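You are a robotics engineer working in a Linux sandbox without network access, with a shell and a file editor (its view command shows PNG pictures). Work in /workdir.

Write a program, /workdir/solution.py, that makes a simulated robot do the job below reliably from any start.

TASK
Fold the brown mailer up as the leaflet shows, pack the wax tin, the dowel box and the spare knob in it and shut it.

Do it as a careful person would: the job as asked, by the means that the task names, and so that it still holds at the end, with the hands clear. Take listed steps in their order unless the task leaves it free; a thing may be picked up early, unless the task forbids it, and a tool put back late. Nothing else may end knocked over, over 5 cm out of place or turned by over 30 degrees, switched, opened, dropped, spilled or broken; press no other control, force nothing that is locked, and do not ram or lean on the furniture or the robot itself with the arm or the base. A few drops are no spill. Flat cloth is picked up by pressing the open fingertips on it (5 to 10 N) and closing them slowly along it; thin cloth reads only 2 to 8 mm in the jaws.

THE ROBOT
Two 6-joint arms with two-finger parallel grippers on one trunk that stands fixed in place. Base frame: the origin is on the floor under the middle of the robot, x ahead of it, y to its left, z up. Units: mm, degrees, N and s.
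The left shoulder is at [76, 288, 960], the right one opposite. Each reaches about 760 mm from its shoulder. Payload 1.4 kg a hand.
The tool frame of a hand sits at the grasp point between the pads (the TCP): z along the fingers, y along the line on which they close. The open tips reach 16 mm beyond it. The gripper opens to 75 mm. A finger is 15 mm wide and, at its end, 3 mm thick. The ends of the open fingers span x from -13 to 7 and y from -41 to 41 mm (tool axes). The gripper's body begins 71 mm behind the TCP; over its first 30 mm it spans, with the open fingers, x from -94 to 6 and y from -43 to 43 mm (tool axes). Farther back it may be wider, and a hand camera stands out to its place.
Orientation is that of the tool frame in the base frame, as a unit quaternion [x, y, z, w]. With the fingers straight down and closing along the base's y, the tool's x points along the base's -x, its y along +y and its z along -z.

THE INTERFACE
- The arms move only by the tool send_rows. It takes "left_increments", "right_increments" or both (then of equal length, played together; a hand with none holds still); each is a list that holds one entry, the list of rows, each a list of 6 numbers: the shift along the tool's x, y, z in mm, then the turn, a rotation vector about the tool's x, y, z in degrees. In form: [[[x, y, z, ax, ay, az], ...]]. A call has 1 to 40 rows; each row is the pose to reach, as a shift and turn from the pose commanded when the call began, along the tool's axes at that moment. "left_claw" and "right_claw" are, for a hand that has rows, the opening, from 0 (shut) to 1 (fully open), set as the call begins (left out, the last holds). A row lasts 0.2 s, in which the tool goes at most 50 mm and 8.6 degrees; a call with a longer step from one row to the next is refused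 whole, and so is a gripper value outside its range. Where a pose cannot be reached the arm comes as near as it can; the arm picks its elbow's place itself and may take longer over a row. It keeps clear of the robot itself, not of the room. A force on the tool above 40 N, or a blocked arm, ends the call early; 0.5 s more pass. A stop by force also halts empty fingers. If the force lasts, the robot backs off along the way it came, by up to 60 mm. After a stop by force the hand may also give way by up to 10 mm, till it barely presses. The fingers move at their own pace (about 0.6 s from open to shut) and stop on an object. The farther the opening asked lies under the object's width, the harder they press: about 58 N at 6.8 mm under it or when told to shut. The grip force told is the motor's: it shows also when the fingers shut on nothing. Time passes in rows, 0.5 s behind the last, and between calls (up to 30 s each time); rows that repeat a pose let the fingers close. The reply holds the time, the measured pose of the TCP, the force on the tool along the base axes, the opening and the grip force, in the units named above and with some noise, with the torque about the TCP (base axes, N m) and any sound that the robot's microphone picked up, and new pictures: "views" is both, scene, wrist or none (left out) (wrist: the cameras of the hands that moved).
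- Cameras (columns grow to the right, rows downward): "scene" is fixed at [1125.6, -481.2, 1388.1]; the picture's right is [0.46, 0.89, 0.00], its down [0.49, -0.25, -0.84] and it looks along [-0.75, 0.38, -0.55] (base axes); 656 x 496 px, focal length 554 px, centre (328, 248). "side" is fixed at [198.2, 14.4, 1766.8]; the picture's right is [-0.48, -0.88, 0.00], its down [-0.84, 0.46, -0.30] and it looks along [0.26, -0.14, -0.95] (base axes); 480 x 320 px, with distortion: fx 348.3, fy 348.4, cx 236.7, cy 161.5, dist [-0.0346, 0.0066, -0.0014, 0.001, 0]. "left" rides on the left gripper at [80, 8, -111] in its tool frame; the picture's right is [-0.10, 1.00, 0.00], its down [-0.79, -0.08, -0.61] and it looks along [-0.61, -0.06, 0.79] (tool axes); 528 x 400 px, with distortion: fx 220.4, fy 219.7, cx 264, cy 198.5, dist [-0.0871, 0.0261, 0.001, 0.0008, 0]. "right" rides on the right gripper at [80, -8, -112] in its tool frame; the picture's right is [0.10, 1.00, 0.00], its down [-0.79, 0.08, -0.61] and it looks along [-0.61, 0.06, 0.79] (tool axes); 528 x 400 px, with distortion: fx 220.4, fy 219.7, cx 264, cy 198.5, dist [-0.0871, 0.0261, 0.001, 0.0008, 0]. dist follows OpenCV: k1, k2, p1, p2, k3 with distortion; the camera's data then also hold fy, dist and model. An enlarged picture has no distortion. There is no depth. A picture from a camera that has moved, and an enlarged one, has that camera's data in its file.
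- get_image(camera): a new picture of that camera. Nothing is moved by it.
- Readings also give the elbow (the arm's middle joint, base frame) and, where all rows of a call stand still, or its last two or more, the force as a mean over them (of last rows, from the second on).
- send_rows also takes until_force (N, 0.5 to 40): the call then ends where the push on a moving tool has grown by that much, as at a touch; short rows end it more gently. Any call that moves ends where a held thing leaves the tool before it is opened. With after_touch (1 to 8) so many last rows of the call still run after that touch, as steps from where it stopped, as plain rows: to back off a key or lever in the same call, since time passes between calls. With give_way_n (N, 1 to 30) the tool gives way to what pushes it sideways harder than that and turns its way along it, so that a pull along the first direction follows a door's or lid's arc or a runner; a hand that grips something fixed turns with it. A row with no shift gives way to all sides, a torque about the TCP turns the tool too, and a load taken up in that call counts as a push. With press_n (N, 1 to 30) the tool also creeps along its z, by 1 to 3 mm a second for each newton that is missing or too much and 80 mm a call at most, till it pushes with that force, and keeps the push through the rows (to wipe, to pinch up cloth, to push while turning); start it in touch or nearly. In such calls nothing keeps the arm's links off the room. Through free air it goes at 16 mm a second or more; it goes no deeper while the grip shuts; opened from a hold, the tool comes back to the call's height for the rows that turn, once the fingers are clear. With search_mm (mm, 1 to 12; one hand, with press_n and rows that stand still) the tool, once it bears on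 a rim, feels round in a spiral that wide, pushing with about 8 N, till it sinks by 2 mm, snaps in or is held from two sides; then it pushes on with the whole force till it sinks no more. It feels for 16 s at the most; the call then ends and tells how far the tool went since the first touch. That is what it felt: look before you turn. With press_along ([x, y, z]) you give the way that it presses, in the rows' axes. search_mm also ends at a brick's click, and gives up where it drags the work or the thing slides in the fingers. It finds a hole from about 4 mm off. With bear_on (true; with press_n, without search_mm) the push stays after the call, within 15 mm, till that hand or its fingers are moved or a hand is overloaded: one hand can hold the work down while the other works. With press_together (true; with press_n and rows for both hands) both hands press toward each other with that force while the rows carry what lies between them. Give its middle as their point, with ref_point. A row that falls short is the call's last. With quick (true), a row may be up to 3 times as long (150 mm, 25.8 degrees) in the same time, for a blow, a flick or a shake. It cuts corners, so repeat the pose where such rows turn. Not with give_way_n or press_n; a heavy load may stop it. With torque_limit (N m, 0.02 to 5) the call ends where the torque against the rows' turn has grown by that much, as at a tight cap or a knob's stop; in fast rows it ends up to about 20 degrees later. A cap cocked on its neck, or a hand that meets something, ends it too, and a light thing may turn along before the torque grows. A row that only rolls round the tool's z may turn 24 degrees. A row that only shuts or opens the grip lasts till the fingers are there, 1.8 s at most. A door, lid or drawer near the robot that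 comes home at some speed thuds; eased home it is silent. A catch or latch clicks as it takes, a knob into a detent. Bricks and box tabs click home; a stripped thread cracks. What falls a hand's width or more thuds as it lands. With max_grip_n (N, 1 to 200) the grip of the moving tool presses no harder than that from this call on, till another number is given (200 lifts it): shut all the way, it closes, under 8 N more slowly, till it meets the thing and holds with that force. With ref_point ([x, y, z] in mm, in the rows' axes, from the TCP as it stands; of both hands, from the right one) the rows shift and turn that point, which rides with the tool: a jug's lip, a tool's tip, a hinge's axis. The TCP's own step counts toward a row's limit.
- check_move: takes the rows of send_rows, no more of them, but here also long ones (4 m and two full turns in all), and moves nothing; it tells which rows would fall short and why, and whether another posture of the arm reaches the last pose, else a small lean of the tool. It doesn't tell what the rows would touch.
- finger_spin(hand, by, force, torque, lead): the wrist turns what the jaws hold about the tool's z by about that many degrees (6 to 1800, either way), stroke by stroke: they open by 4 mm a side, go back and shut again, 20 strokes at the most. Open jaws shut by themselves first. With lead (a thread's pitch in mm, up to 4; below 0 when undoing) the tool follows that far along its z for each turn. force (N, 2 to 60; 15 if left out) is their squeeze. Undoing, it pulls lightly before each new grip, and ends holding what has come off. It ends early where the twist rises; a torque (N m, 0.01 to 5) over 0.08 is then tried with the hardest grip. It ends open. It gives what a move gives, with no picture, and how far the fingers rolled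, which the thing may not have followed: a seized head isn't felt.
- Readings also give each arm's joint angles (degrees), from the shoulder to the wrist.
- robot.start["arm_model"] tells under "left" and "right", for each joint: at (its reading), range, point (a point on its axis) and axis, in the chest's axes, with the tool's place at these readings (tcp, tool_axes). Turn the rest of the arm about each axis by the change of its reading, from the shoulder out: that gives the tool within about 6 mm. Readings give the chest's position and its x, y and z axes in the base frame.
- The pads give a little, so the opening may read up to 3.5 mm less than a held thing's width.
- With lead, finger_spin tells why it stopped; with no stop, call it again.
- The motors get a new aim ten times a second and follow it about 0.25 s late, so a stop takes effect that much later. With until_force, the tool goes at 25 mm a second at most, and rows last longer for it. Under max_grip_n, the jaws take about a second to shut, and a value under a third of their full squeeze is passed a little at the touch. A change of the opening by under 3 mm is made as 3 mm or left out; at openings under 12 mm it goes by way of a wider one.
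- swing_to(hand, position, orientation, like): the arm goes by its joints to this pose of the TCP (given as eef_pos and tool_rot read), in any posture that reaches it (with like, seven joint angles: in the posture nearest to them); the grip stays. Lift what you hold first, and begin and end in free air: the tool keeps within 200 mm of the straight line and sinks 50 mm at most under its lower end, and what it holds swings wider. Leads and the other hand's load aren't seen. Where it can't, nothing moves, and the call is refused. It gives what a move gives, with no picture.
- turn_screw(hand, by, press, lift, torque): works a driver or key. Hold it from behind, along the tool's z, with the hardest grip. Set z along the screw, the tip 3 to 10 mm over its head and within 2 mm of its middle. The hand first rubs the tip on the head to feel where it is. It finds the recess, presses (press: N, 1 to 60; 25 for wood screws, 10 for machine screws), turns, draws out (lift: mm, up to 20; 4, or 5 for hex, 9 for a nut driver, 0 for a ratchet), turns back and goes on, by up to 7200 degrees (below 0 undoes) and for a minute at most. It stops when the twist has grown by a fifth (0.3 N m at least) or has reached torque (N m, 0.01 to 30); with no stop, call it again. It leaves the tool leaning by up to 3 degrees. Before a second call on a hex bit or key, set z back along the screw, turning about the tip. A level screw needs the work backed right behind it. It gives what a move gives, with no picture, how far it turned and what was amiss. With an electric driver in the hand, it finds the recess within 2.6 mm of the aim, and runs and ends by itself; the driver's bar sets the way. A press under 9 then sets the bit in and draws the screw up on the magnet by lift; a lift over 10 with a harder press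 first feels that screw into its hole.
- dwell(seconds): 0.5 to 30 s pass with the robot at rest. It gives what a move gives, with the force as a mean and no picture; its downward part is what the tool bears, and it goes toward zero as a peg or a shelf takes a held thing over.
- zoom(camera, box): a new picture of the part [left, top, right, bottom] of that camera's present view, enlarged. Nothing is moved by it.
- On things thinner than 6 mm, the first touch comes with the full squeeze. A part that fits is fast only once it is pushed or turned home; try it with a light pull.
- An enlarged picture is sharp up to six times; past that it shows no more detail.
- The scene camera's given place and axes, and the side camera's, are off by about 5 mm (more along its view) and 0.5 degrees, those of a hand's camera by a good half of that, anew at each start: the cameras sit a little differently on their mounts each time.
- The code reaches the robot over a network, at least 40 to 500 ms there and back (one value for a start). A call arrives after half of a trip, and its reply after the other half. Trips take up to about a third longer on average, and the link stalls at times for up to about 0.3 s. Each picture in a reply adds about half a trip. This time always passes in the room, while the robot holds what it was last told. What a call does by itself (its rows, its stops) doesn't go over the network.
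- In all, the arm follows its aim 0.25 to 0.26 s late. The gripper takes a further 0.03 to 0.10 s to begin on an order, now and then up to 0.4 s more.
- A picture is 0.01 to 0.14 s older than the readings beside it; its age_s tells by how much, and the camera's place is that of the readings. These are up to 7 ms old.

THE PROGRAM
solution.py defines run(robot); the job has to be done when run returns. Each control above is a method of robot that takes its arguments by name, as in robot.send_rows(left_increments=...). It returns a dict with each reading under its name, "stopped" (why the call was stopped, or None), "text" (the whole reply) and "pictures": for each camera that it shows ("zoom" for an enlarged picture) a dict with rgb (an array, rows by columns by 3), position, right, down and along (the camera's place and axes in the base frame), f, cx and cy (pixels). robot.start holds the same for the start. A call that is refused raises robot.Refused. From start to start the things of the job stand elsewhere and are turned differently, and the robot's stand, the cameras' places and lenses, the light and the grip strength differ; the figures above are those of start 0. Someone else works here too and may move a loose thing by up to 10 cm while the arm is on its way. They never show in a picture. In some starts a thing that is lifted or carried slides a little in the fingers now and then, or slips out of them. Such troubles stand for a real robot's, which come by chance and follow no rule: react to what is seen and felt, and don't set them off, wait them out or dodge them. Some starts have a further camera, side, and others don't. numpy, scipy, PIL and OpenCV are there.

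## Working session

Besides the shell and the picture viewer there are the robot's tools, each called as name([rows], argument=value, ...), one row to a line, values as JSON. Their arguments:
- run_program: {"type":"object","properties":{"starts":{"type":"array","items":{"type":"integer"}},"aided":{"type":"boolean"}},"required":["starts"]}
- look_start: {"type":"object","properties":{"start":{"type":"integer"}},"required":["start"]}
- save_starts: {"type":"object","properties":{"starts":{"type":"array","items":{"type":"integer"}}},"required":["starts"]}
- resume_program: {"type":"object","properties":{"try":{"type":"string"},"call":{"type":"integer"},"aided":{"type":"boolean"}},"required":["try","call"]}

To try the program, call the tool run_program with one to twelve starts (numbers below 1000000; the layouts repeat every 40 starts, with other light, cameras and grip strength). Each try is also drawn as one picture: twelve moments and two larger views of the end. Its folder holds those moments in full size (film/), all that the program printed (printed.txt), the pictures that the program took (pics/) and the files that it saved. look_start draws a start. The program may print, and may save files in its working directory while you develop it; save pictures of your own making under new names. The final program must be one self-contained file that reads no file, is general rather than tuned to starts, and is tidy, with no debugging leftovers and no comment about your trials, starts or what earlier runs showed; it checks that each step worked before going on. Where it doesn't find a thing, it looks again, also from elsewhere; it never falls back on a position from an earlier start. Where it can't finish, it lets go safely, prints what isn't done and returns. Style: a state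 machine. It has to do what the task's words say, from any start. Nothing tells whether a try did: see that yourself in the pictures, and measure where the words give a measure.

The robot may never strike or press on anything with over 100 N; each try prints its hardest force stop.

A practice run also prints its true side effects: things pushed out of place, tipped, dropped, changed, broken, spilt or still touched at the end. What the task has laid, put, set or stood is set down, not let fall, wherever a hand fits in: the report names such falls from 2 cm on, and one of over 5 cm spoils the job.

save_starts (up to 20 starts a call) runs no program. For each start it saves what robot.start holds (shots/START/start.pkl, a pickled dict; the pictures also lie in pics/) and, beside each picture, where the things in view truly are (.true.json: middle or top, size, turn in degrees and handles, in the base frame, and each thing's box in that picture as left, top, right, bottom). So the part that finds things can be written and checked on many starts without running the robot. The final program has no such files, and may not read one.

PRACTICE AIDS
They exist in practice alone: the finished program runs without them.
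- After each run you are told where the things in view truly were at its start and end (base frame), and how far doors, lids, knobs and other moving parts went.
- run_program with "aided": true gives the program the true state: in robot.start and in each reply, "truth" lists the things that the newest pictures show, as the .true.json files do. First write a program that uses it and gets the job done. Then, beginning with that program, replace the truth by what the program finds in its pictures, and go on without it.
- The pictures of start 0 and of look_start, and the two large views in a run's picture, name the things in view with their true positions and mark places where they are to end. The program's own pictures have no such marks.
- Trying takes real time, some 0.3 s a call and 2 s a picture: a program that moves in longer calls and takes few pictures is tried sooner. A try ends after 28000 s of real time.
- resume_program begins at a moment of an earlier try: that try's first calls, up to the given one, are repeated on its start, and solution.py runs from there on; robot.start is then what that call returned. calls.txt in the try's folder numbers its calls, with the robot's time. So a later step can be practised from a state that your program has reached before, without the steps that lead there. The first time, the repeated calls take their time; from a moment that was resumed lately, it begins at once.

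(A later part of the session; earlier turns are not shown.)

```bash
cd /workdir; cat src/10_rig.py
```

```text
"""Folds a roll-end mailer from its flat blank, packs three things in it and shuts it.

Lengths are in mm, angles in degrees and forces in N. The mailer's own frame has its
origin under the middle of the base, y toward the lid and z up.
"""
import copy
import re
from collections import Counter, namedtuple

import cv2
import numpy as np
from scipy.linalg import block_diag
from scipy.ndimage import minimum_filter
from scipy.spatial.distance import cdist
from scipy.spatial.transform import Rotation

X, Y, Z = np.eye(3)
RAD = np.pi / 180
LEFT, RIGHT = HANDS = ('left', 'right')
OTHER = {LEFT: RIGHT, RIGHT: LEFT}
OUTWARD = {LEFT: 1, RIGHT: -1}
TABLE = 740.  # the height of the table's top


class Trouble(Exception):
    """A step did not come out as it should."""


# ------------------------------------------------------------------ geometry

def vec(*parts):
    return np.array(parts, float)


def unit(v):
    return np.asarray(v, float) / np.linalg.norm(v)


def sin(degrees):
    return np.sin(degrees * RAD)


def cos(degrees):
    return np.cos(degrees * RAD)


def wrap(degrees):
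    return (degrees + 180) % 360 - 180


def skew(v):
    return np.array([[0, -v[2], v[1]], [v[2], 0, -v[0]], [-v[1], v[0], 0]], float)


def spin(rotation_vector):
    """The matrix of a rotation vector given in degrees."""
    return cv2.Rodrigues(np.asarray(rotation_vector, float) * RAD)[0]


def turn_of(matrix):
    return Rotation.from_matrix(matrix).as_rotvec(degrees=True)


def upright(camera):
    """The hand with its fingers down and its camera toward that bearing."""
    return spin(camera * Z) @ np.diag([1., -1, -1])


def blend(a, b, share):
    return a[0] + (b[0] - a[0]) * share, a[1] @ spin(turn_of(a[1].T @ b[1]) * share)


class Place:
    """A frame that lies on the table."""

    def __init__(self, x, y, yaw):
        self.origin, self.yaw, self.axes = vec(x, y, TABLE), yaw, spin(yaw * Z)

    def at(self, x, y, z=0.):
        return self.origin + self.axes @ vec(x, y, z)

    def along(self, x, y, z=0.):
        return self.axes @ vec(x, y, z)

    def local(self, points):
        return (points - self.origin) @ self.axes

    def hand(self, lean_x, lean_y, camera):
        """A hand that leans toward x, then toward y, with its camera toward that bearing."""
        return self.axes @ spin(-lean_y * X) @ spin(lean_x * Y) @ upright(camera)


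# ------------------------------------------------------------------ the arms

TIP = vec(0, 0, 16)
OPEN = 75.
JOINTS = [0, 1, 3, 4, 5, 6]
STIFFNESS = vec(450, 400, 400, 11, 11, 11)  # N m per radian
BEAM = vec(-200, -435, 800), vec(165, 435, 860)  # the corners of the beam that bears the arms
FINGER_BALLS = np.array([(0, 2, 9, 8), (-12, 4, -14, 15), (-30, 6, -38, 21)])  # x, y, z and radius
HAND_BALLS = np.array([(-20, 20, -76, 32), (-20, -20, -76, 32), (-68, 20, -76, 32), (-68, -20, -76, 32),
                       (-44, 0, -125, 32), (-44, 0, -170, 34), (35, 0, -122, 12), (88, 0, -119, 24)])

# Where a point of the hand is to be, and the force that the hand is to meet there.
Aim = namedtuple('Aim', 'at axes force point', defaults=(np.zeros(3), TIP))


class Arm:
    """One arm's kinematics, and how far the real arm lies from what its motors read."""

    def __init__(self, model, chest):
        self.home = vec(*model['at'])[JOINTS] * RAD
        self.limits = np.array(model['range'])[JOINTS] * RAD
        self.pivots = np.array(model['point'])[JOINTS] + chest
        self.shafts = np.array([unit(model['axis'][k]) for k in JOINTS])
        self.skews = [skew(shaft) for shaft in self.shafts]
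        self.tcp = vec(*model['tcp']) + chest
        self.tool = Rotation.from_matrix(np.array(model['tool_axes']).T).as_matrix()
        self.errors = np.zeros(24)  # joint zeros, arm mount, sag by joint, camera mount; six of each

    def forward(self, q):
        axes, shift = np.eye(3), np.zeros(3)
        pivots, shafts = np.zeros((2, 6, 3))
        for k, (angle, cross) in enumerate(zip(q - self.home, self.skews)):
            pivots[k], shafts[k] = axes @ self.pivots[k] + shift, axes @ self.shafts[k]
            axes = axes + axes @ (np.sin(angle) * cross + (1 - np.cos(angle)) * cross @ cross)
            shift = pivots[k] - axes @ self.pivots[k]
        tcp = axes @ self.tcp + shift
        return tcp, axes @ self.tool, np.vstack([np.cross(shafts, tcp - pivots).T, shafts.T]), pivots

    def inverse(self, tcp, axes, q=None):
        """The joint angles for a pose, or the nearest to it, and whether they reach it."""
        if q is None:
            wrist = tcp + axes @ vec(-44, 0, -166) - self.pivots[0]
            bearing = np.arctan2(wrist[1], wrist[0]) / RAD
            roll = wrap(np.arctan2(axes[1, 0], axes[0, 0]) / RAD - bearing - 180)
            q = vec(bearing * self.shafts[0, 2], 30, 90, 55, 90, roll * self.shafts[5, 2]) * RAD
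        for _ in range(40):
            now, now_axes, jacobian, _ = self.forward(q)
            miss = np.r_[tcp - now, 200 * RAD * turn_of(axes @ now_axes.T)]
            if np.abs(miss).max() < .02:
                return q, True
            jacobian[3:] *= 200
            change = np.linalg.solve(jacobian.T @ jacobian + 4 * np.eye(6), jacobian.T @ miss)
            q = q + change * min(1, .5 / np.abs(change).max())
        return q, False

    def margin(self, q):
        """The degrees that are left to the nearest limit of a joint."""
        return min((q - self.limits[:, 0]).min(), (self.limits[:, 1] - q).min()) / RAD

    def balls(self, q, width):
        """The middles and radii of balls that hold the fingers, the hand, the wrist and the forearm."""
        (tcp, axes), (_, _, jacobian, pivots) = self.true_pose(q), self.forward(q)
        finger = FINGER_BALLS + (0, width / 2, 0, 0)
        hand = np.r_[finger, finger * (1, -1, 1, 1), HAND_BALLS]
        motor = tcp + axes @ vec(-44, 0, -166) + 72 * jacobian[3:, 4]
        forearm = np.linspace(pivots[3], pivots[2], 5)
        return np.r_[tcp + hand[:, :3] @ axes.T, [motor], forearm], np.r_[hand[:, 3], [40] * 6]

    def sensitivity(self, q):
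        """How the TCP shifts and turns with each of the arm's own errors."""
        tcp, axes, jacobian, pivots = self.forward(q)
        joints = np.vstack([jacobian[:3] * RAD, jacobian[3:]])
        mount = np.eye(6)
        mount[:3, 3:] = -skew(tcp - self.pivots[0]) * RAD
        weight = tcp + axes @ vec(-30, 0, -110)
        load = (jacobian[3:].T * np.cross(weight - pivots, -Z)).sum(1) / 100
        return np.hstack([joints, mount, joints * load])

    def error(self, q):
        error = self.sensitivity(q) @ self.errors[:18]
        return error[:3], spin(error[3:])

    def posture(self, tcp, axes, q=None):
        """What the motors read when the hand truly has this pose, and their margin."""
        shift, twist = self.error(self.inverse(tcp, axes, q)[0])
        q, reached = self.inverse(tcp - shift, twist.T @ axes, q)
        return q, self.margin(q) if reached else -99.

    def true_pose(self, q):
        (tcp, axes, _, _), (shift, twist) = self.forward(q), self.error(q)
        return tcp + shift, twist @ axes

    def command(self, tcp, axes, force, moment, q):
        """The pose to ask for, so that the hand truly comes to this one against that load."""
        q, margin = self.posture(tcp, axes, q)
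        if margin < 0:
            raise Trouble(f'a hand cannot reach {tcp.round()}')
        give = self.forward(q)[2].T @ np.r_[force, moment] / 1000 / STIFFNESS
        return *self.forward(q - give)[:2], q


class Rig:
    """The robot, moved and read in true poses."""

    def __init__(self, robot):
        self.robot, self.reading = robot, robot.start
        chest = vec(*robot.start['chest position'])
        self.arms = {hand: Arm(robot.start['arm_model'][hand], chest) for hand in HANDS}
        self.sent, self.goal = {}, {}
        self.adrift = set()  # the hands whose commanded pose is only known roughly
        self.loaded = set()  # the hands that carry a thing
        self.obstacles = np.zeros((0, 3))  # points of what stands on the table
        for hand in HANDS:
            self.settle(hand)

    def call(self, control, **arguments):
        reply = getattr(self.robot, control)(**arguments)
        if 'left_eef_pos' in reply:
            self.reading = reply
        return reply

    def joints(self, hand):
        return vec(*self.reading[hand + '_joint angles'])[JOINTS] * RAD

    def width(self, hand):
        return self.reading[hand + '_gripper_width']

    def force(self, hand):
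        return vec(*self.reading[hand + '_force'])

    def read_pose(self, hand, reading=None):
        reading = reading or self.reading
        return vec(*reading[hand + '_eef_pos']), Rotation.from_quat(reading[hand + '_tool_rot']).as_matrix()

    def pose(self, hand):
        tcp, axes = self.read_pose(hand)
        shift, twist = self.arms[hand].error(self.joints(hand))
        return tcp + shift, twist @ axes

    def here(self, hand, point=TIP):
        tcp, axes = self.pose(hand)
        return Aim(tcp + axes @ point, axes, point=point)

    def settle(self, hand):
        """Takes the measured pose as the commanded one, as the robot does after a stop."""
        self.sent[hand], self.goal[hand] = self.read_pose(hand), self.here(hand)
        self.adrift.add(hand)

    def postures(self, hand, aims, q=None):
        """The joint angles for each of these aims, and the least margin to a joint's limit."""
        postures, least = [], 180
        for aim in aims:
            q, margin = self.arms[hand].posture(aim.at - aim.axes @ aim.point, aim.axes, q)
            postures.append(q)
            least = min(least, margin)
        return postures, least

    def reaches(self, hand, aims):
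        return self.postures(hand, aims)[1]

    def room(self, hand, q, width, obstacles):
        """For each of the arm's balls, how far it is from the beam and from these points."""
        middles, radii = self.arms[hand].balls(q, width)
        room = np.linalg.norm(middles - np.clip(middles, *BEAM), axis=1)
        if len(obstacles):
            room = np.minimum(room, cdist(middles, obstacles).min(1))
        return room - radii

    def line(self, hand, start, end):
        """Aims on the way that the joints take most simply, straightened where the arm can follow."""
        (first,), _ = self.postures(hand, [start])
        (last,), _ = self.postures(hand, [end])
        count = 2 + int(max(np.linalg.norm(end.at - start.at) / 40, np.abs(last - first).max() / RAD / 12))
        shares = np.linspace(0, 1, count)[1:-1]
        poses = [self.arms[hand].true_pose(first + (last - first) * share) for share in shares]
        curved = [Aim(tcp + axes @ end.point, axes, point=end.point) for tcp, axes in poses]
        straight = [aim._replace(at=start.at + (end.at - start.at) * share) for aim, share in zip(curved, shares)]
        return (straight if self.reaches(hand, straight) > 3 else curved) + [end]

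    def route(self, hand, end, width, company=True):
        """The shortest of a few ways to the aim that keeps clear of things, or else the clearest."""
        start, other = self.here(hand, end.point), OTHER[hand]
        width = max(self.width(hand), width or 0)
        middles, radii = self.arms[other].balls(self.joints(other), self.width(other))

        def room(aims):
            postures, margin = self.postures(hand, aims, self.joints(hand) if aims[0] is start else None)
            least = np.inf if margin > 1 else -1000
            for q in postures:
                own, sizes = self.arms[hand].balls(q, width)
                apart = (cdist(own, middles) - radii - sizes[:, None]).min() if company else np.inf
                least = min(least, self.room(hand, q, width, self.obstacles).min(), apart,
                            (own[:, 2] - sizes).min() - TABLE)
            return least

        def gates(aim):
            shifts = -80 * aim.axes[:, 2], 130 * Z, vec(0, 140 * OUTWARD[hand], 50)
            return [[]] + [[aim._replace(at=aim.at + by)] for by in shifts]

        enough, best = min(22, room([start]), room([end])) - 2, (-np.inf, None)
        choices = [[start, *first, *second, end] for first in gates(start) for second in gates(end)]
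        for stops in sorted(choices, key=lambda stops: sum(
                40 + np.linalg.norm(a.at - b.at) for a, b in zip(stops, stops[1:]))):
            way = [aim for a, b in zip(stops, stops[1:]) for aim in self.line(hand, a, b)]
            best = max(best, (room([start] + way), way), key=lambda pair: pair[0])
            if best[0] > enough:
                break
        return best[1]

    def swing(self, hand, aim, width=None, hold=0):
        """Goes to the aim through free air."""
        self.go(hand, *self.route(hand, aim, width), width=width, step=45, turn=8.2, hold=hold)

    def swing_apart(self, aims):
        """Takes the hands, opened, to aims on their own sides."""
        ways = {hand: self.route(hand, aim, None, len(aims) == 1) for hand, aim in aims.items()}
        self.move(ways, step=45, turn=8.2)
        self.move({hand: [aim] for hand, aim in aims.items()}, dict.fromkeys(aims, OPEN), hold=1, max_grip_n=200)
        for hand in self.adrift & set(aims):
            tcp, axes = self.sent[hand]
            self.call('swing_to', hand=hand, position=tcp.tolist(), like=list(self.reading[hand + '_joint angles']),
                      orientation=Rotation.from_matrix(axes).as_quat().tolist())
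            self.adrift.discard(hand)

    def move(self, ways, widths={}, step=30, turn=6, hold=0, **options):
        """Leads each hand through its aims, both in step, and sets the jaws as it begins."""
        legs = max(map(len, ways.values()))
        ways = {hand: [self.goal[hand]] + way + way[-1:] * (legs - len(way)) for hand, way in ways.items()}
        q = {hand: self.joints(hand) for hand in ways}
        rows = []
        for leg in range(legs):
            ends, count = {}, 1
            for hand, way in ways.items():
                a, b = way[leg:leg + 2]
                start = a.at + a.axes @ (b.point - a.point)
                ends[hand] = (start, a.axes), (b.at, b.axes)
                count = max(count, np.linalg.norm(b.at - start) / step, np.linalg.norm(b.force - a.force) / 7,
                            np.linalg.norm(turn_of(a.axes.T @ b.axes)) / turn)
            for share in np.linspace(0, 1, int(np.ceil(count)) + 1)[1:]:
                rows.append({})
                for hand, way in ways.items():
                    a, b = way[leg:leg + 2]
                    at, axes = blend(*ends[hand], share)
                    force, lever = a.force + (b.force - a.force) * share, axes @ b.point
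                    *rows[-1][hand], q[hand] = self.arms[hand].command(
                        at - lever, axes, force, np.cross(lever, force), q[hand])
        self.goal.update({hand: way[-1] for hand, way in ways.items()})
        options.update({hand + '_claw': float(np.clip(width / OPEN, 0, 1)) for hand, width in widths.items()})
        self.play(rows + rows[-1:] * hold, options)

    def subdivide(self, rows):
        """The rows with as many more between them as the limit on a step asks for."""
        fine = [self.sent]
        for row in rows:
            last = fine[-1]
            count = max(max(np.linalg.norm(pose[0] - last[hand][0]) / 48,
                            np.linalg.norm(turn_of(last[hand][1].T @ pose[1])) / 8.3) for hand, pose in row.items())
            fine += [{hand: blend(last[hand], pose, share) for hand, pose in row.items()}
                     for share in np.linspace(0, 1, int(count) + 2)[1:]]
        return fine[1:]

    def play(self, rows, options):
        """Sends the rows. Card that slides out of loose jaws is no reason to give up."""
        hands = list(rows[0])
        while rows:
            rows = self.subdivide(rows)
            part, rows = rows[:40], rows[40:]
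            for hand in hands:
                tcp, axes = self.sent[hand]
                options[hand + '_increments'] = [[np.r_[(row[hand][0] - tcp) @ axes,
                                                        turn_of(axes.T @ row[hand][1])].tolist() for row in part]]
            reply = self.call('send_rows', **options)
            self.sent.update(part[-1])
            slid = re.search(r'row (\d+).*left the tool', reply['stopped'] or '')
            if slid and not self.loaded & set(hands):
                self.sent.update({hand: self.read_pose(hand) for hand in hands})
                self.adrift.update(hands)
                rows = part[max(0, int(slid[1]) - 1):] + rows
            elif reply['stopped'] or re.search('out of reach|passed its limit', reply['text']):
                for hand in hands:
                    self.settle(hand)
                raise Trouble(f'a move was stopped ({reply["stopped"] or "out of reach"})')

    def go(self, hand, *aims, width=None, **options):
        self.move({hand: list(aims) or [self.goal[hand]]}, {} if width is None else {hand: width}, **options)

    def insist(self, hand, way):
        """Adds to the push along that way what the hand lacks to get to its aim, and tells how much that is."""
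        aim = self.goal[hand]
        levers = self.arms[hand].forward(self.joints(hand))[2].T @ np.r_[way, np.cross(aim.axes @ aim.point, way)]
        lag = (aim.at - self.here(hand, aim.point).at) @ way
        more = np.clip(1000 * lag / (levers ** 2 / STIFFNESS).sum(), -4, 4)
        self.go(hand, aim._replace(force=aim.force - more * way), hold=1)
        return more

    def grip(self, hand, width, force=200, hold=3):
        self.go(hand, width=width, hold=hold, max_grip_n=force)

    def dwell(self, seconds):
        self.call('dwell', seconds=seconds)

    def shift(self, hand, by, **options):
        self.go(hand, self.goal[hand]._replace(at=self.goal[hand].at + by, force=np.zeros(3)), **options)

    def park(self, hand):
        self.swing(hand, Aim(vec(260, 470 * OUTWARD[hand], 930), upright(180)))
```

```bash
cd /workdir; cat src/30_steps.py
```

```text
# ------------------------------------------------------------------ folding

PRY_X = 30  # where along the front wall the first fold is made
HUB = (0, 46)  # the middle of the flat blank
SPOTS = [(side * x, y) for side in (1, -1) for x, y in (
    (180, 28), (180, -28), (124, 0), (115, 80), (115, -80), (55, -82), (60, 82), (105, 178), (45, 242), (60, 150),
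    (60, 0))]
HOVER = 45  # the height from which fingertips come down on the flat blank
SETTING = 8  # seconds for which a crease is held, to take its set
HOLD_X, HOLD_LEAN = 56, 20  # where the helping hand holds the front wall, and how it leans
GRIP_DEPTH = 28  # how far from its crease the fingertips hold the front wall


def side_of(box, hand):
    """The sign of the mailer's x on this hand's side of the robot."""
    return 1 if box.axes[1, 0] * OUTWARD[hand] > 0 else -1


def bearing(side, degrees):
    """A bearing that is given for the mailer's +x side, mirrored to this side."""
    return degrees if side > 0 else 180 - degrees


def on_front(box, x, angle, side, lean=0, crease=(-56, .8), force=np.zeros(3), depth=GRIP_DEPTH):
    """The hand in the plane of the front wall, when that stands at this angle."""
    return Aim(box.at(x, crease[0] - depth * cos(angle), crease[1] + depth * sin(angle)),
               box.hand(side * lean, angle - 90, bearing(side, 0)), force)


def back_off(rig, hand, by, width=None):
    """Draws the fingers back along their own line."""
    rig.shift(hand, -by * rig.goal[hand].axes[:, 2], width=width)


def take_front(rig, hand, box, x, angle, lean=0):
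    """Pinches the front wall from above, sets it upright and tells how high it is held."""
    side = side_of(box, hand)
    for slant in (angle, (angle + 90) / 2, 90):
        astride = on_front(box, x, angle, side, lean, depth=GRIP_DEPTH + 2)
        astride = astride._replace(axes=on_front(box, x, slant, side, lean).axes)
        above = astride._replace(at=astride.at - 65 * astride.axes[:, 2])
        if rig.reaches(hand, [above, astride]) > 6 and (above.at - 180 * above.axes[:, 2])[0] > 190:
            break
    rig.swing(hand, above._replace(at=above.at + 15 * Z), 55)
    rig.go(hand, above, astride)
    rig.grip(hand, 0)
    rig.go(hand, on_front(box, x, 90, side, lean), on_front(box, x, 90, side, lean, force=8 * Z), hold=1)
    depth = box.local(rig.here(hand).at)[2] - .8
    rig.goal[hand] = on_front(box, x, 90, side, lean, depth=depth)
    return depth


def let_go(rig, hand, width=25):
    rig.go(hand, rig.goal[hand]._replace(force=np.zeros(3)), width=width, hold=2)
    back_off(rig, hand, 60)


def press_down(rig, hand, at, axes, width, force=14, height=90):
    rig.swing(hand, Aim(at + height * Z, axes), width)
    rig.go(hand, *[Aim(at + gap * Z, axes) for gap in (20, 9, 4, 0)], Aim(at, axes, force * Z))


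def lift_off(rig, hand, height=90):
    rig.go(hand, rig.goal[hand]._replace(force=np.zeros(3)),
           rig.goal[hand]._replace(at=rig.goal[hand].at + height * Z, force=np.zeros(3)))


def drag(rig, places, touches, press=10):
    """Slides the flat blank through these places under a fingertip of each hand."""
    ways = {}
    for hand, (spot, axes) in touches.items():
        points = [place.at(*spot, 1.6) for place in places]
        steps = np.diff(points, axis=0)
        ways[hand] = [Aim(point, axes, press * (Z - .55 * step / max(np.linalg.norm(step), 2)))
                      for point, step in zip(points[1:], steps)] + [Aim(points[-1], axes, press * Z)]
        press_down(rig, hand, points[0], axes, 0, press, HOVER)
    rig.move(ways, step=15)
    rig.move({hand: [way[-1]._replace(force=np.zeros(3)), Aim(way[-1].at + HOVER * Z, way[-1].axes)]
              for hand, way in ways.items()})


# A fingertip on a spot of the blank, and the balls that hold its arm at some places of a slide.
Touch = namedtuple('Touch', 'spot axes middles radii')


def touch_at(rig, hand, spot, places, edge):
    """A way for the hand to stay on that spot of the blank through these places, or None."""
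    track = np.array([place.at(*spot) for place in places])
    if track[:, 0].min() < max(edge + 18, 205) or (track[:, 1] * OUTWARD[hand]).min() < -160:
        return None
    for camera, lean in ((125, 0), (125, 15), (100, 10), (150, 22)):
        axes = leaning(camera * OUTWARD[hand], lean)
        postures, margin = rig.postures(hand, [Aim(at, axes) for at in (*track, *(track[[0, -1]] + HOVER * Z))])
        if margin > 9 and min(rig.room(hand, q, 0, rig.obstacles[rig.obstacles[:, 2] > TABLE + 15]).min()
                              for q in postures) > 12:
            middles, radii = zip(*[rig.arms[hand].balls(q, 0) for q in postures])
            return Touch(spot, axes, middles, radii[0])
    return None


def plan_drag(rig, box, goal, edge):
    """The longest slide toward the goal for which both hands find a spot on the blank."""
    turn = wrap(goal.yaw - box.yaw)
    for share in (1, .7, .5, .35, .2):
        swept = turn * share
        if abs(swept) > 70:
            continue
        hub = goal.at(*HUB)
        if abs(turn) > 30:
            hub[0] = edge + 110
        first = box.at(*HUB)
        places = between(box, placed(HUB, first + (hub - first) * min(1, 1.5 * share), box.yaw + 1.1 * swept), HUB)
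        some = places[::max(1, len(places) // 3)] + places[-1:]
        left, right = ([touch for spot in SPOTS if (touch := touch_at(rig, hand, spot, some, edge))] for hand in HANDS)
        pairs = [(np.linalg.norm(np.subtract(a.spot, b.spot)), a, b) for a in left for b in right
                 if all((cdist(*middles) - a.radii - b.radii[:, None]).min() > 25
                        for middles in zip(b.middles, a.middles))]
        apart, a, b = max(pairs, key=lambda pair: pair[0], default=(0, None, None))
        if apart > 250:
            return places, {LEFT: a[:2], RIGHT: b[:2]}
    raise Trouble('the hands find no hold on the blank')


def between(start, end, spot=(0, 0)):
    """Places from start to end, over which that spot of the mailer goes straight."""
    turn, first, last = wrap(end.yaw - start.yaw), start.at(*spot), end.at(*spot)
    count = 2 + int(max(abs(turn) / 6, np.linalg.norm(last - first) / 15))
    return [placed(spot, first + (last - first) * share, start.yaw + turn * share)
            for share in np.linspace(0, 1, count)]


def placed(spot, at, yaw):
    """The place that has this spot of the mailer at that point."""
    return Place(*(at[:2] - (spin(yaw * Z) @ vec(*spot, 0))[:2]), yaw)


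def pry_front(rig, hand, box):
    """Clamps the flat front wall between its crease and its edge and levers the edge up."""
    side = side_of(box, hand)
    tilted = lambda lean: box.hand(0, lean, bearing(side, 0))
    press_down(rig, hand, box.at(side * PRY_X, -74, .8), tilted(-2), OPEN, 24)
    rig.grip(hand, 0, force=14, hold=5)
    inner = vec(0, -side * rig.width(hand) / 2, 16)
    pivot = rig.here(hand, inner).at * vec(1, 1, 0) + box.at(0, 0, 1.6) * Z
    for lean in (0, 10, 17, 24, 31, 40):
        rig.go(hand, Aim(pivot, tilted(lean), 28 * Z, inner), turn=4)
        if rig.width(hand) < 40:
            break
    rig.go(hand, Aim(pivot + 12 * Z, tilted(lean), point=inner), width=OPEN)
    rig.go(hand, Aim(box.at(side * PRY_X, -80, 60), tilted(0)))


def push_front_up(rig, hand, box):
    """One finger holds the base down while the other pushes the half raised wall over."""
    side = side_of(box, hand)
    tilted = lambda lean: box.hand(0, lean, bearing(side, 0))
    press_down(rig, hand, box.at(side * PRY_X, -74, .8), tilted(0), OPEN, 21)
    rig.grip(hand, 0, force=7, hold=5)
    inner = vec(0, -side * rig.width(hand) / 2, 16)
    pivot = rig.here(hand, inner).at * vec(1, 1, 0) + box.at(0, 0, 1.6) * Z
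    rig.go(hand, *[Aim(pivot, tilted(lean), 24 * Z, inner) for lean in (2, 25)], turn=4)
    rig.go(hand, Aim(pivot, tilted(38), 24 * Z, inner), max_grip_n=16, width=0, turn=4, hold=4)
    tip = rig.here(hand).at
    rig.go(hand, Aim(tip + 3 * Z, tilted(38)), Aim(tip + 3 * Z, tilted(0)))
    rig.go(hand, Aim(tip + box.along(0, -6, 20), tilted(0)), width=45)
    lift_off(rig, hand, 50)


def fold_back(rig, hand, box, depth):
    """Tips the base, by the held front wall, over the back wall and down again."""
    side, helper = side_of(box, hand), OTHER[hand]

    def tipped(base, wall, press=0., spring=0., away=0.):
        crease = 56 - away - 112 * cos(min(base, 130)), .8 + 112 * sin(base)
        return on_front(box, side * PRY_X, wall, side, crease=crease, depth=depth,
                        force=box.axes @ spin(-base * X) @ vec(0, -press, -spring))

    press_down(rig, helper, box.at(-side * 72, 94, 1.6), box.hand(-side * 38, 25, bearing(-side, 0)), 0, 14)
    rig.go(hand, tipped(15, 90, 0, 1), tipped(30, 90, 0, 1), tipped(45, 90, 1, 2), tipped(60, 90, 3, 3),
           tipped(75, 90, 5, 3), tipped(90, 93, 8, 3), tipped(107, 102, 10, 3))
    spring = 3
    for _ in range(2):
        spring += rig.insist(hand, box.along(0, sin(107), cos(107)))
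        depth -= (rig.here(hand).at - rig.goal[hand].at) @ rig.goal[hand].axes[:, 2]
        rig.go(hand, tipped(107, 102, 10, spring))
    pin = rig.goal[helper]._replace(force=np.zeros(3))
    rig.go(helper, *[pin._replace(at=pin.at + box.along(-side * out, back, up))
                     for out, back, up in ((0, 0, 0), (10, 5, 20), (130, 30, 60), (250, 30, 120))])
    rig.park(helper)
    for base, wall, press in ((118, 112, 8), (130, 120, 5), (140, 125, 3), (146, 127, 2)):
        rig.go(hand, tipped(base, wall, press, spring))
        spring += rig.insist(hand, box.along(0, sin(base), cos(base)))
    rig.dwell(2.5 * SETTING)
    rig.go(hand, *[tipped(base, wall, away=away) for base, wall, away in (
        (135, 125, 0), (120, 120, 10), (105, 112, 25), (90, 105, 45), (70, 105, 45), (50, 105, 45), (35, 105, 30),
        (18, 105, 12), (0, 110, 0), (0, 90, 0))])


def carry(rig, hand, box, to):
    """Slides the mailer by the held front wall toward another place, and tells where it has got to."""
    aim = rig.goal[hand]
    at, axes = box.local(aim.at), box.axes.T @ aim.axes
    rig.go(hand, *[Aim(place.at(*at), place.axes @ axes) for place in between(box, to)[1:]])
    return placed(at[:2], rig.here(hand).at, to.yaw)


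def pin_side(rig, hand, box):
    """Holds the flat side panel on this hand's side down."""
    side = side_of(box, hand)
    press_down(rig, hand, box.at(side * 168, -3, 1.6), box.hand(side * 35, 0, bearing(side, 0)), OPEN, 18)


def crease_front(rig, hand, box, angle, peak=149):
    """Pushes the front wall well over, so that it springs back to upright."""
    side = side_of(box, hand)
    inward = lambda wall: box.along(0, sin(wall), cos(wall))

    def outside(wall, push=0.):
        return Aim(box.at(side * 26, -56 - 38 * cos(wall), .8 + 38 * sin(wall)) - 4.5 * inward(wall),
                   box.hand(side * 18, np.interp(wall, (50, 110), (-22, -5)), bearing(side, 0)), -push * inward(wall))

    way = [outside(wall, np.interp(wall, (angle, angle + 50), (0, 4.5))) for wall in np.linspace(angle, peak, 10)]
    before = way[0]._replace(at=way[0].at + box.along(0, -26))
    rig.swing(hand, before._replace(at=before.at + 70 * Z), 0)
    rig.go(hand, before, *way)
    for _ in range(2):
        rig.insist(hand, inward(peak))
    rig.dwell(SETTING)
    rig.go(hand, outside(130), outside(110), outside(90), outside(75), outside(75)._replace(at=outside(75).at + 70 * Z))


def fold_ear(rig, hand, box, end, wall):
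    """Hooks a finger behind the ear at this end (+1 is the back) and pushes it well round.

    At the back the jaws stand open, which keeps the hand's body in front of the lid's wing.
    """
    side = side_of(box, hand)
    width, forward = (60, 10) if end > 0 else (0, 0)

    def behind(angle, reach=39, gap=3, height=23):
        crease = 56 + height * cos(wall) / sin(wall)
        at = box.at(side * (93.4 + reach * cos(angle) + gap * sin(angle)),
                    end * (crease - reach * sin(angle) + gap * cos(angle)), height)
        axes = box.hand(side * np.interp(angle, (20, 90), (48, 43)), -forward, bearing(side, 0))
        return Aim(at, axes, point=vec(0, -side * width / 2, 16))

    hook = behind(0, 37, 15)
    beside = hook._replace(at=hook.at + box.along(side * 40, 0, 5))
    rig.swing(hand, beside._replace(at=beside.at + box.along(side * 10, -end * 10, 45)), width)
    rig.go(hand, beside, hook, *[behind(angle) for angle in np.linspace(10, 152, 10)])
    rig.dwell(SETTING)
    rig.go(hand, *[behind(angle) for angle in (125, 105, 85, 65)],
           behind(65)._replace(at=behind(65).at + box.along(side * 60, 0, 30)))


def hold_front(rig, hand, box, angle):
    """Takes the front wall near this hand's end of it, out of the other hand's way."""
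    return take_front(rig, hand, box, side_of(box, hand) * HOLD_X, angle, HOLD_LEAN)


def holding(box, hand, depth, angle):
    side = side_of(box, hand)
    return on_front(box, side * HOLD_X, angle, side, HOLD_LEAN, depth=depth)


def hold_side(rig, hand, box):
    """Strokes the ears on this hand's side down, which sets the long walls upright, and holds the mailer by them."""
    side = side_of(box, hand)
    astride = lambda y, z, force=0: Aim(box.at(side * 93.4, y, z), box.hand(0, -38, bearing(side, -90)), force * Z)
    rig.swing(hand, astride(5, 95), 44)
    rig.go(hand, astride(8, 65), astride(14, 27))
    rig.grip(hand, 0, force=8, hold=6)
    rig.go(hand, astride(14, 20, 5), astride(12, 7, 9), step=5, hold=1)
    rig.go(hand, astride(12, 8), astride(5, 16), width=20, hold=2, max_grip_n=200)
    rig.grip(hand, 0)
    rig.go(hand, astride(5, 16, 6))


def roll_side(rig, hand, box):
    """Raises the side panel on this hand's side, rolls it over the ears and pinches it home."""
    side, helper = side_of(box, hand), OTHER[hand]
    level = rig.goal[helper]
    edge, roll = box.at(-side * 95.7, 0), spin(box.along(0, -side * 24))
    rig.go(helper, Aim(edge + roll @ (level.at - edge), roll @ level.axes, level.force))

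    def inner_tip(x, z, outward, gap=30, forward=34):
        return Aim(box.at(side * x, -14, z), box.hand(side * outward, -forward, bearing(side, -90)),
                   point=vec(0, side * gap / 2, 16))

    rig.swing(hand, inner_tip(235, 110, 62, 0, 10), 0)
    rig.go(hand, inner_tip(225, 50, 65, 0, 10), inner_tip(152, 44, 65, 0, 12))
    rig.move({hand: [inner_tip(134, 42, 60, 0, 20)], helper: [level]})
    rig.go(hand, inner_tip(122, 48, 50, 0, 28), inner_tip(112, 56, 40, 0))
    rig.go(hand, inner_tip(108, 64, 35), inner_tip(101, 76, 30), width=30)
    rig.go(hand, inner_tip(87, 78, 27), inner_tip(76, 70, 25), inner_tip(71, 57, 22), step=12)
    rig.go(hand, inner_tip(70, 42, 10), inner_tip(71, 24, 0), step=12)
    rig.go(hand, inner_tip(93, 23, 0, 0), width=0, step=4, hold=3, max_grip_n=200)
    for grip, height in ((12, 18), (8, 14), (5, 10)):
        if 'click' in rig.reading['text']:
            break
        rig.go(hand, inner_tip(93, height, 0, 0)._replace(force=12 * Z), width=0, step=2, hold=3, max_grip_n=grip)
    rig.go(hand, rig.goal[hand]._replace(force=np.zeros(3)), width=25, hold=2, max_grip_n=200)
    back_off(rig, hand, 70)


# ------------------------------------------------------------------ packing

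LOW, OVER_WALLS = 34, 78  # the heights at which things are carried
ACROSS = {TIN: 52, DOWELS: 38, KNOB: 34}  # the width by which each thing is gripped
BERTHS = {KNOB: (-2, -22, 20), TIN: (-36, 13, 35), DOWELS: (43, -2, 29)}  # x, y and the hand's lean


# A way to hold a thing: the hand, the bearing of its camera, its lean and the thing's width in its jaws.
Grasp = namedtuple('Grasp', 'hand camera lean across')


def body(name, place):
    """Points on the rim of the thing's top."""
    rim = grid((-30, -15, 0, 15, 30), (-19, 0, 19)) if name == DOWELS else rings(ACROSS[name] / 2)
    return np.array([place.at(x, y, 20) for x, y in rim])


def over(at, grasp, height):
    return Aim(vec(*at[:2], TABLE + height), leaning(grasp.camera, grasp.lean))


def ease(rig, at, grasp, obstacles):
    """How freely the hand gets at a thing in this way: the least of its margins, in degrees and mm."""
    postures, margin = rig.postures(grasp.hand, [over(at, grasp, 6), over(at, grasp, OVER_WALLS)])
    if margin < 3:
        return margin - 100
    middles, radii = rig.arms[grasp.hand].balls(postures[0], OPEN)
    above = (middles[:, 2] - radii)[len(FINGER_BALLS) * 2:].min() - TABLE
    return min(margin, above, *[rig.room(grasp.hand, q, OPEN, obstacles).min() + 5 for q in postures], 25)


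def best_grasp(rig, name, place, obstacles, leans, endwise=False):
    """The easiest way to take the thing with one of these leans, the first of them preferred, and its ease."""
    hand = LEFT if place.origin[1] > 0 else RIGHT
    if name == DOWELS:
        ways = [(place.yaw + turn, 60 if turn % 180 else 38) for turn in range(0, 360, 90 if endwise else 180)]
    else:
        ways = [(camera * OUTWARD[hand], ACROSS[name]) for camera in range(45, 230, 15)]
    grasps = [Grasp(hand, camera, lean, across) for camera, across in ways for lean in leans]
    eases = [ease(rig, place.origin, grasp, obstacles) for grasp in grasps]
    best = np.argmax([value - abs(grasp.lean - leans[0]) / 8 - abs(wrap(grasp.camera - 150 * OUTWARD[hand])) / 30
                      for grasp, value in zip(grasps, eases)])
    return grasps[best], eases[best]


def pick_up(rig, at, grasp):
    """Takes the thing under the hand and lifts it."""
    rig.go(grasp.hand, over(at, grasp, LOW - 6), over(at, grasp, 6), step=15)
    rig.grip(grasp.hand, 0, 14, hold=5)
    if abs(rig.width(grasp.hand) + 1 - grasp.across) > 7:
        raise Trouble('the jaws missed the thing')
    rig.loaded.add(grasp.hand)
    rig.go(grasp.hand, over(at, grasp, LOW))


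def set_down(rig, at, grasp):
    """Lowers the held thing onto the point under it and lets go."""
    hand, floor = grasp.hand, at[2] - TABLE
    if rig.width(hand) < grasp.across - 12:
        raise Trouble('the thing has slipped out of the jaws')
    rig.go(hand, over(at, grasp, rig.goal[hand].at[2] - TABLE), over(at, grasp, floor + 13), over(at, grasp, floor + 5))
    rig.loaded.discard(hand)
    rig.grip(hand, grasp.across + 8, hold=2)
    rig.go(hand, over(at, grasp, OVER_WALLS))


# ------------------------------------------------------------------ shutting

def on_lid(box, tilt, x, along, inward=0.):
    """A point beside the lid, which is that far on its way from upright to shut."""
    return box.at(x, 55.5 - along * sin(tilt) - inward * cos(tilt), 54.9 + along * cos(tilt) - inward * sin(tilt))


def on_tuck(box, hand, tilt, lean, press=0., shear=0., reach=26, x=45):
    """The hand astride the tuck flap, which leans forward by that much."""
    side = side_of(box, hand)
    return Aim(on_lid(box, tilt, side * x, 109.5) + box.along(0, -reach * sin(lean), reach * cos(lean)),
               box.axes @ spin(lean * X) @ spin(side * 34 * Y) @ upright(bearing(side, 0)),
               box.along(0, -press * sin(tilt) - shear * cos(tilt), press * cos(tilt) - shear * sin(tilt)))


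def take_tuck(rig, hand, box, lid):
    """Pinches the tuck flap and holds the mailer down by it, with the lid upright."""
    lean = max(lid, 0)
    rig.swing(hand, on_tuck(box, hand, lid, lean + 12, reach=45, x=150), 60)
    rig.go(hand, on_tuck(box, hand, lid, lean + 5, reach=35, x=100), on_tuck(box, hand, lid, lean))
    rig.grip(hand, 0)
    rig.go(hand, on_tuck(box, hand, 0, 0, 4))


def leave_tuck(rig, hand, box):
    rig.go(hand, on_tuck(box, hand, 0, 0), width=40, hold=2)
    rig.go(hand, on_tuck(box, hand, 0, 5, reach=35, x=100), on_tuck(box, hand, 0, 15, reach=45, x=170))


def fold_wing(rig, hand, box, peak=150):
    """Pushes the wing on this hand's side well round, so that it springs back to square."""
    side, helper = side_of(box, hand), OTHER[hand]

    def behind(angle, reach=33, gap=3, push=0.):
        at = on_lid(box, 0, side * (87.4 + reach * cos(angle) + gap * sin(angle)), 76,
                    reach * sin(angle) - gap * cos(angle))
        heading = np.interp(angle, (60, 150), (0, 30))
        return Aim(at, box.axes @ spin(-side * heading * Z) @ spin(side * 60 * Y) @ upright(bearing(side, 0)),
                   push * box.along(side * sin(angle), cos(angle)))

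    rig.swing(hand, behind(0, 95, 22), 0)
    held = rig.goal[helper]
    way = [behind(angle, push=min(3, 1 + angle / 60)) for angle in np.linspace(10, peak, 10)]
    rig.go(hand, behind(0, 33, 22))
    rig.move({hand: way, helper: [held._replace(force=held.force - aim.force) for aim in way]}, step=15)
    rig.dwell(SETTING)
    rig.move({hand: [behind(angle) for angle in (130, 110, 90, 70)] + [behind(70, 33, 60)], helper: [held]})


def crease_tuck(rig, hand, box):
    """Turns the held tuck flap forward, and then the lid a little."""
    helper = OTHER[hand]
    take_front(rig, helper, box, side_of(box, helper) * 62, 88, 32)
    rig.go(helper, rig.goal[helper]._replace(force=6 * Z))
    rig.go(hand, *[on_tuck(box, hand, -.62 * lean, lean, 0, .5 + lean / 60) for lean in np.linspace(12, 74, 7)])
    rig.dwell(SETTING)
    rig.go(hand, *[on_tuck(box, hand, tilt, lean) for tilt, lean in ((-25, 70), (-8, 64), (10, 64), (2, 66))])
    rig.go(hand, width=30, hold=2)
    rig.shift(hand, box.along(side_of(box, hand) * 110, -10, 5))
    let_go(rig, helper)


def tuck_in(rig, hand, box, lid, tuck):
    """Draws the lid down with one finger on it and one on its flap, which goes in behind the front wall.

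    The other hand stands behind the mailer and keeps it from sliding off.
    """
    side, helper, width = side_of(box, hand), OTHER[hand], 50

    def astride(tilt, angle, gap=1., drag=0., reach=30, x=18):
        at = on_lid(box, tilt, side * x, 109.5 + reach * cos(angle) + gap * sin(angle),
                    reach * sin(angle) - gap * cos(angle))
        push = max(0, angle - tuck + 8) / 18 * (gap < 5)
        return Aim(at, box.hand(side * 35, min(0, 50 - tilt), bearing(side, 0)),
                   box.axes @ spin((tilt + angle) * X) @ vec(0, push, -drag), vec(5, side * width / 2, 16))

    def on_top(tilt, along, lean, opening=width, press=2.):
        return Aim(on_lid(box, tilt, side * 18, along, -1), box.hand(side * 35, -lean, bearing(side, 0)), press * Z,
                   vec(5, -side * opening / 2, 16))

    def backing(x, y, z, force=np.zeros(3)):
        return Aim(box.at(-side * x, y, z), box.hand(-side * 52, 20, bearing(-side, 0)), force)

    rig.swing(hand, astride(lid, tuck, 30, x=170), width)
    rig.go(hand, astride(lid, tuck, 25), astride(lid, tuck),
           *[astride(tilt, tuck + tilt / 5) for tilt in np.linspace(lid + 8, 47, 4)], step=15)
    rig.swing(helper, backing(150, 80, 72), 0)
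    rig.go(helper, backing(40, 72, 60), backing(12, 68, 44), backing(12, 59, 44))
    way = [astride(tilt, angle, drag=drag) for tilt, angle, drag in (
        (47, 85, .2), (48, 98, .5), (50, 108, .8), (53, 114, 1), (60, 114, 1.3), (67, 114, 1.3), (74, 112, 1.3))]
    for part in (way[:2], way[2:4], way[4:]):
        rig.move({hand: part, helper: [backing(12, 59, 44, -aim.force * vec(1, 1, 0)) for aim in part]}, step=8, hold=1)
    rig.move({hand: [on_top(77, 62, 14), on_top(81, 62, 3)], helper: [backing(12, 60, 44)]}, step=8, turn=4)
    rig.go(helper, backing(12, 66, 44), backing(150, 80, 72))
    rig.go(hand, on_top(83, 76, 0, OPEN), on_top(90, 78, 0, OPEN), on_top(90, 78, 0, OPEN, 12), width=OPEN, step=8)
    rig.dwell(3)
    lift_off(rig, hand)
```

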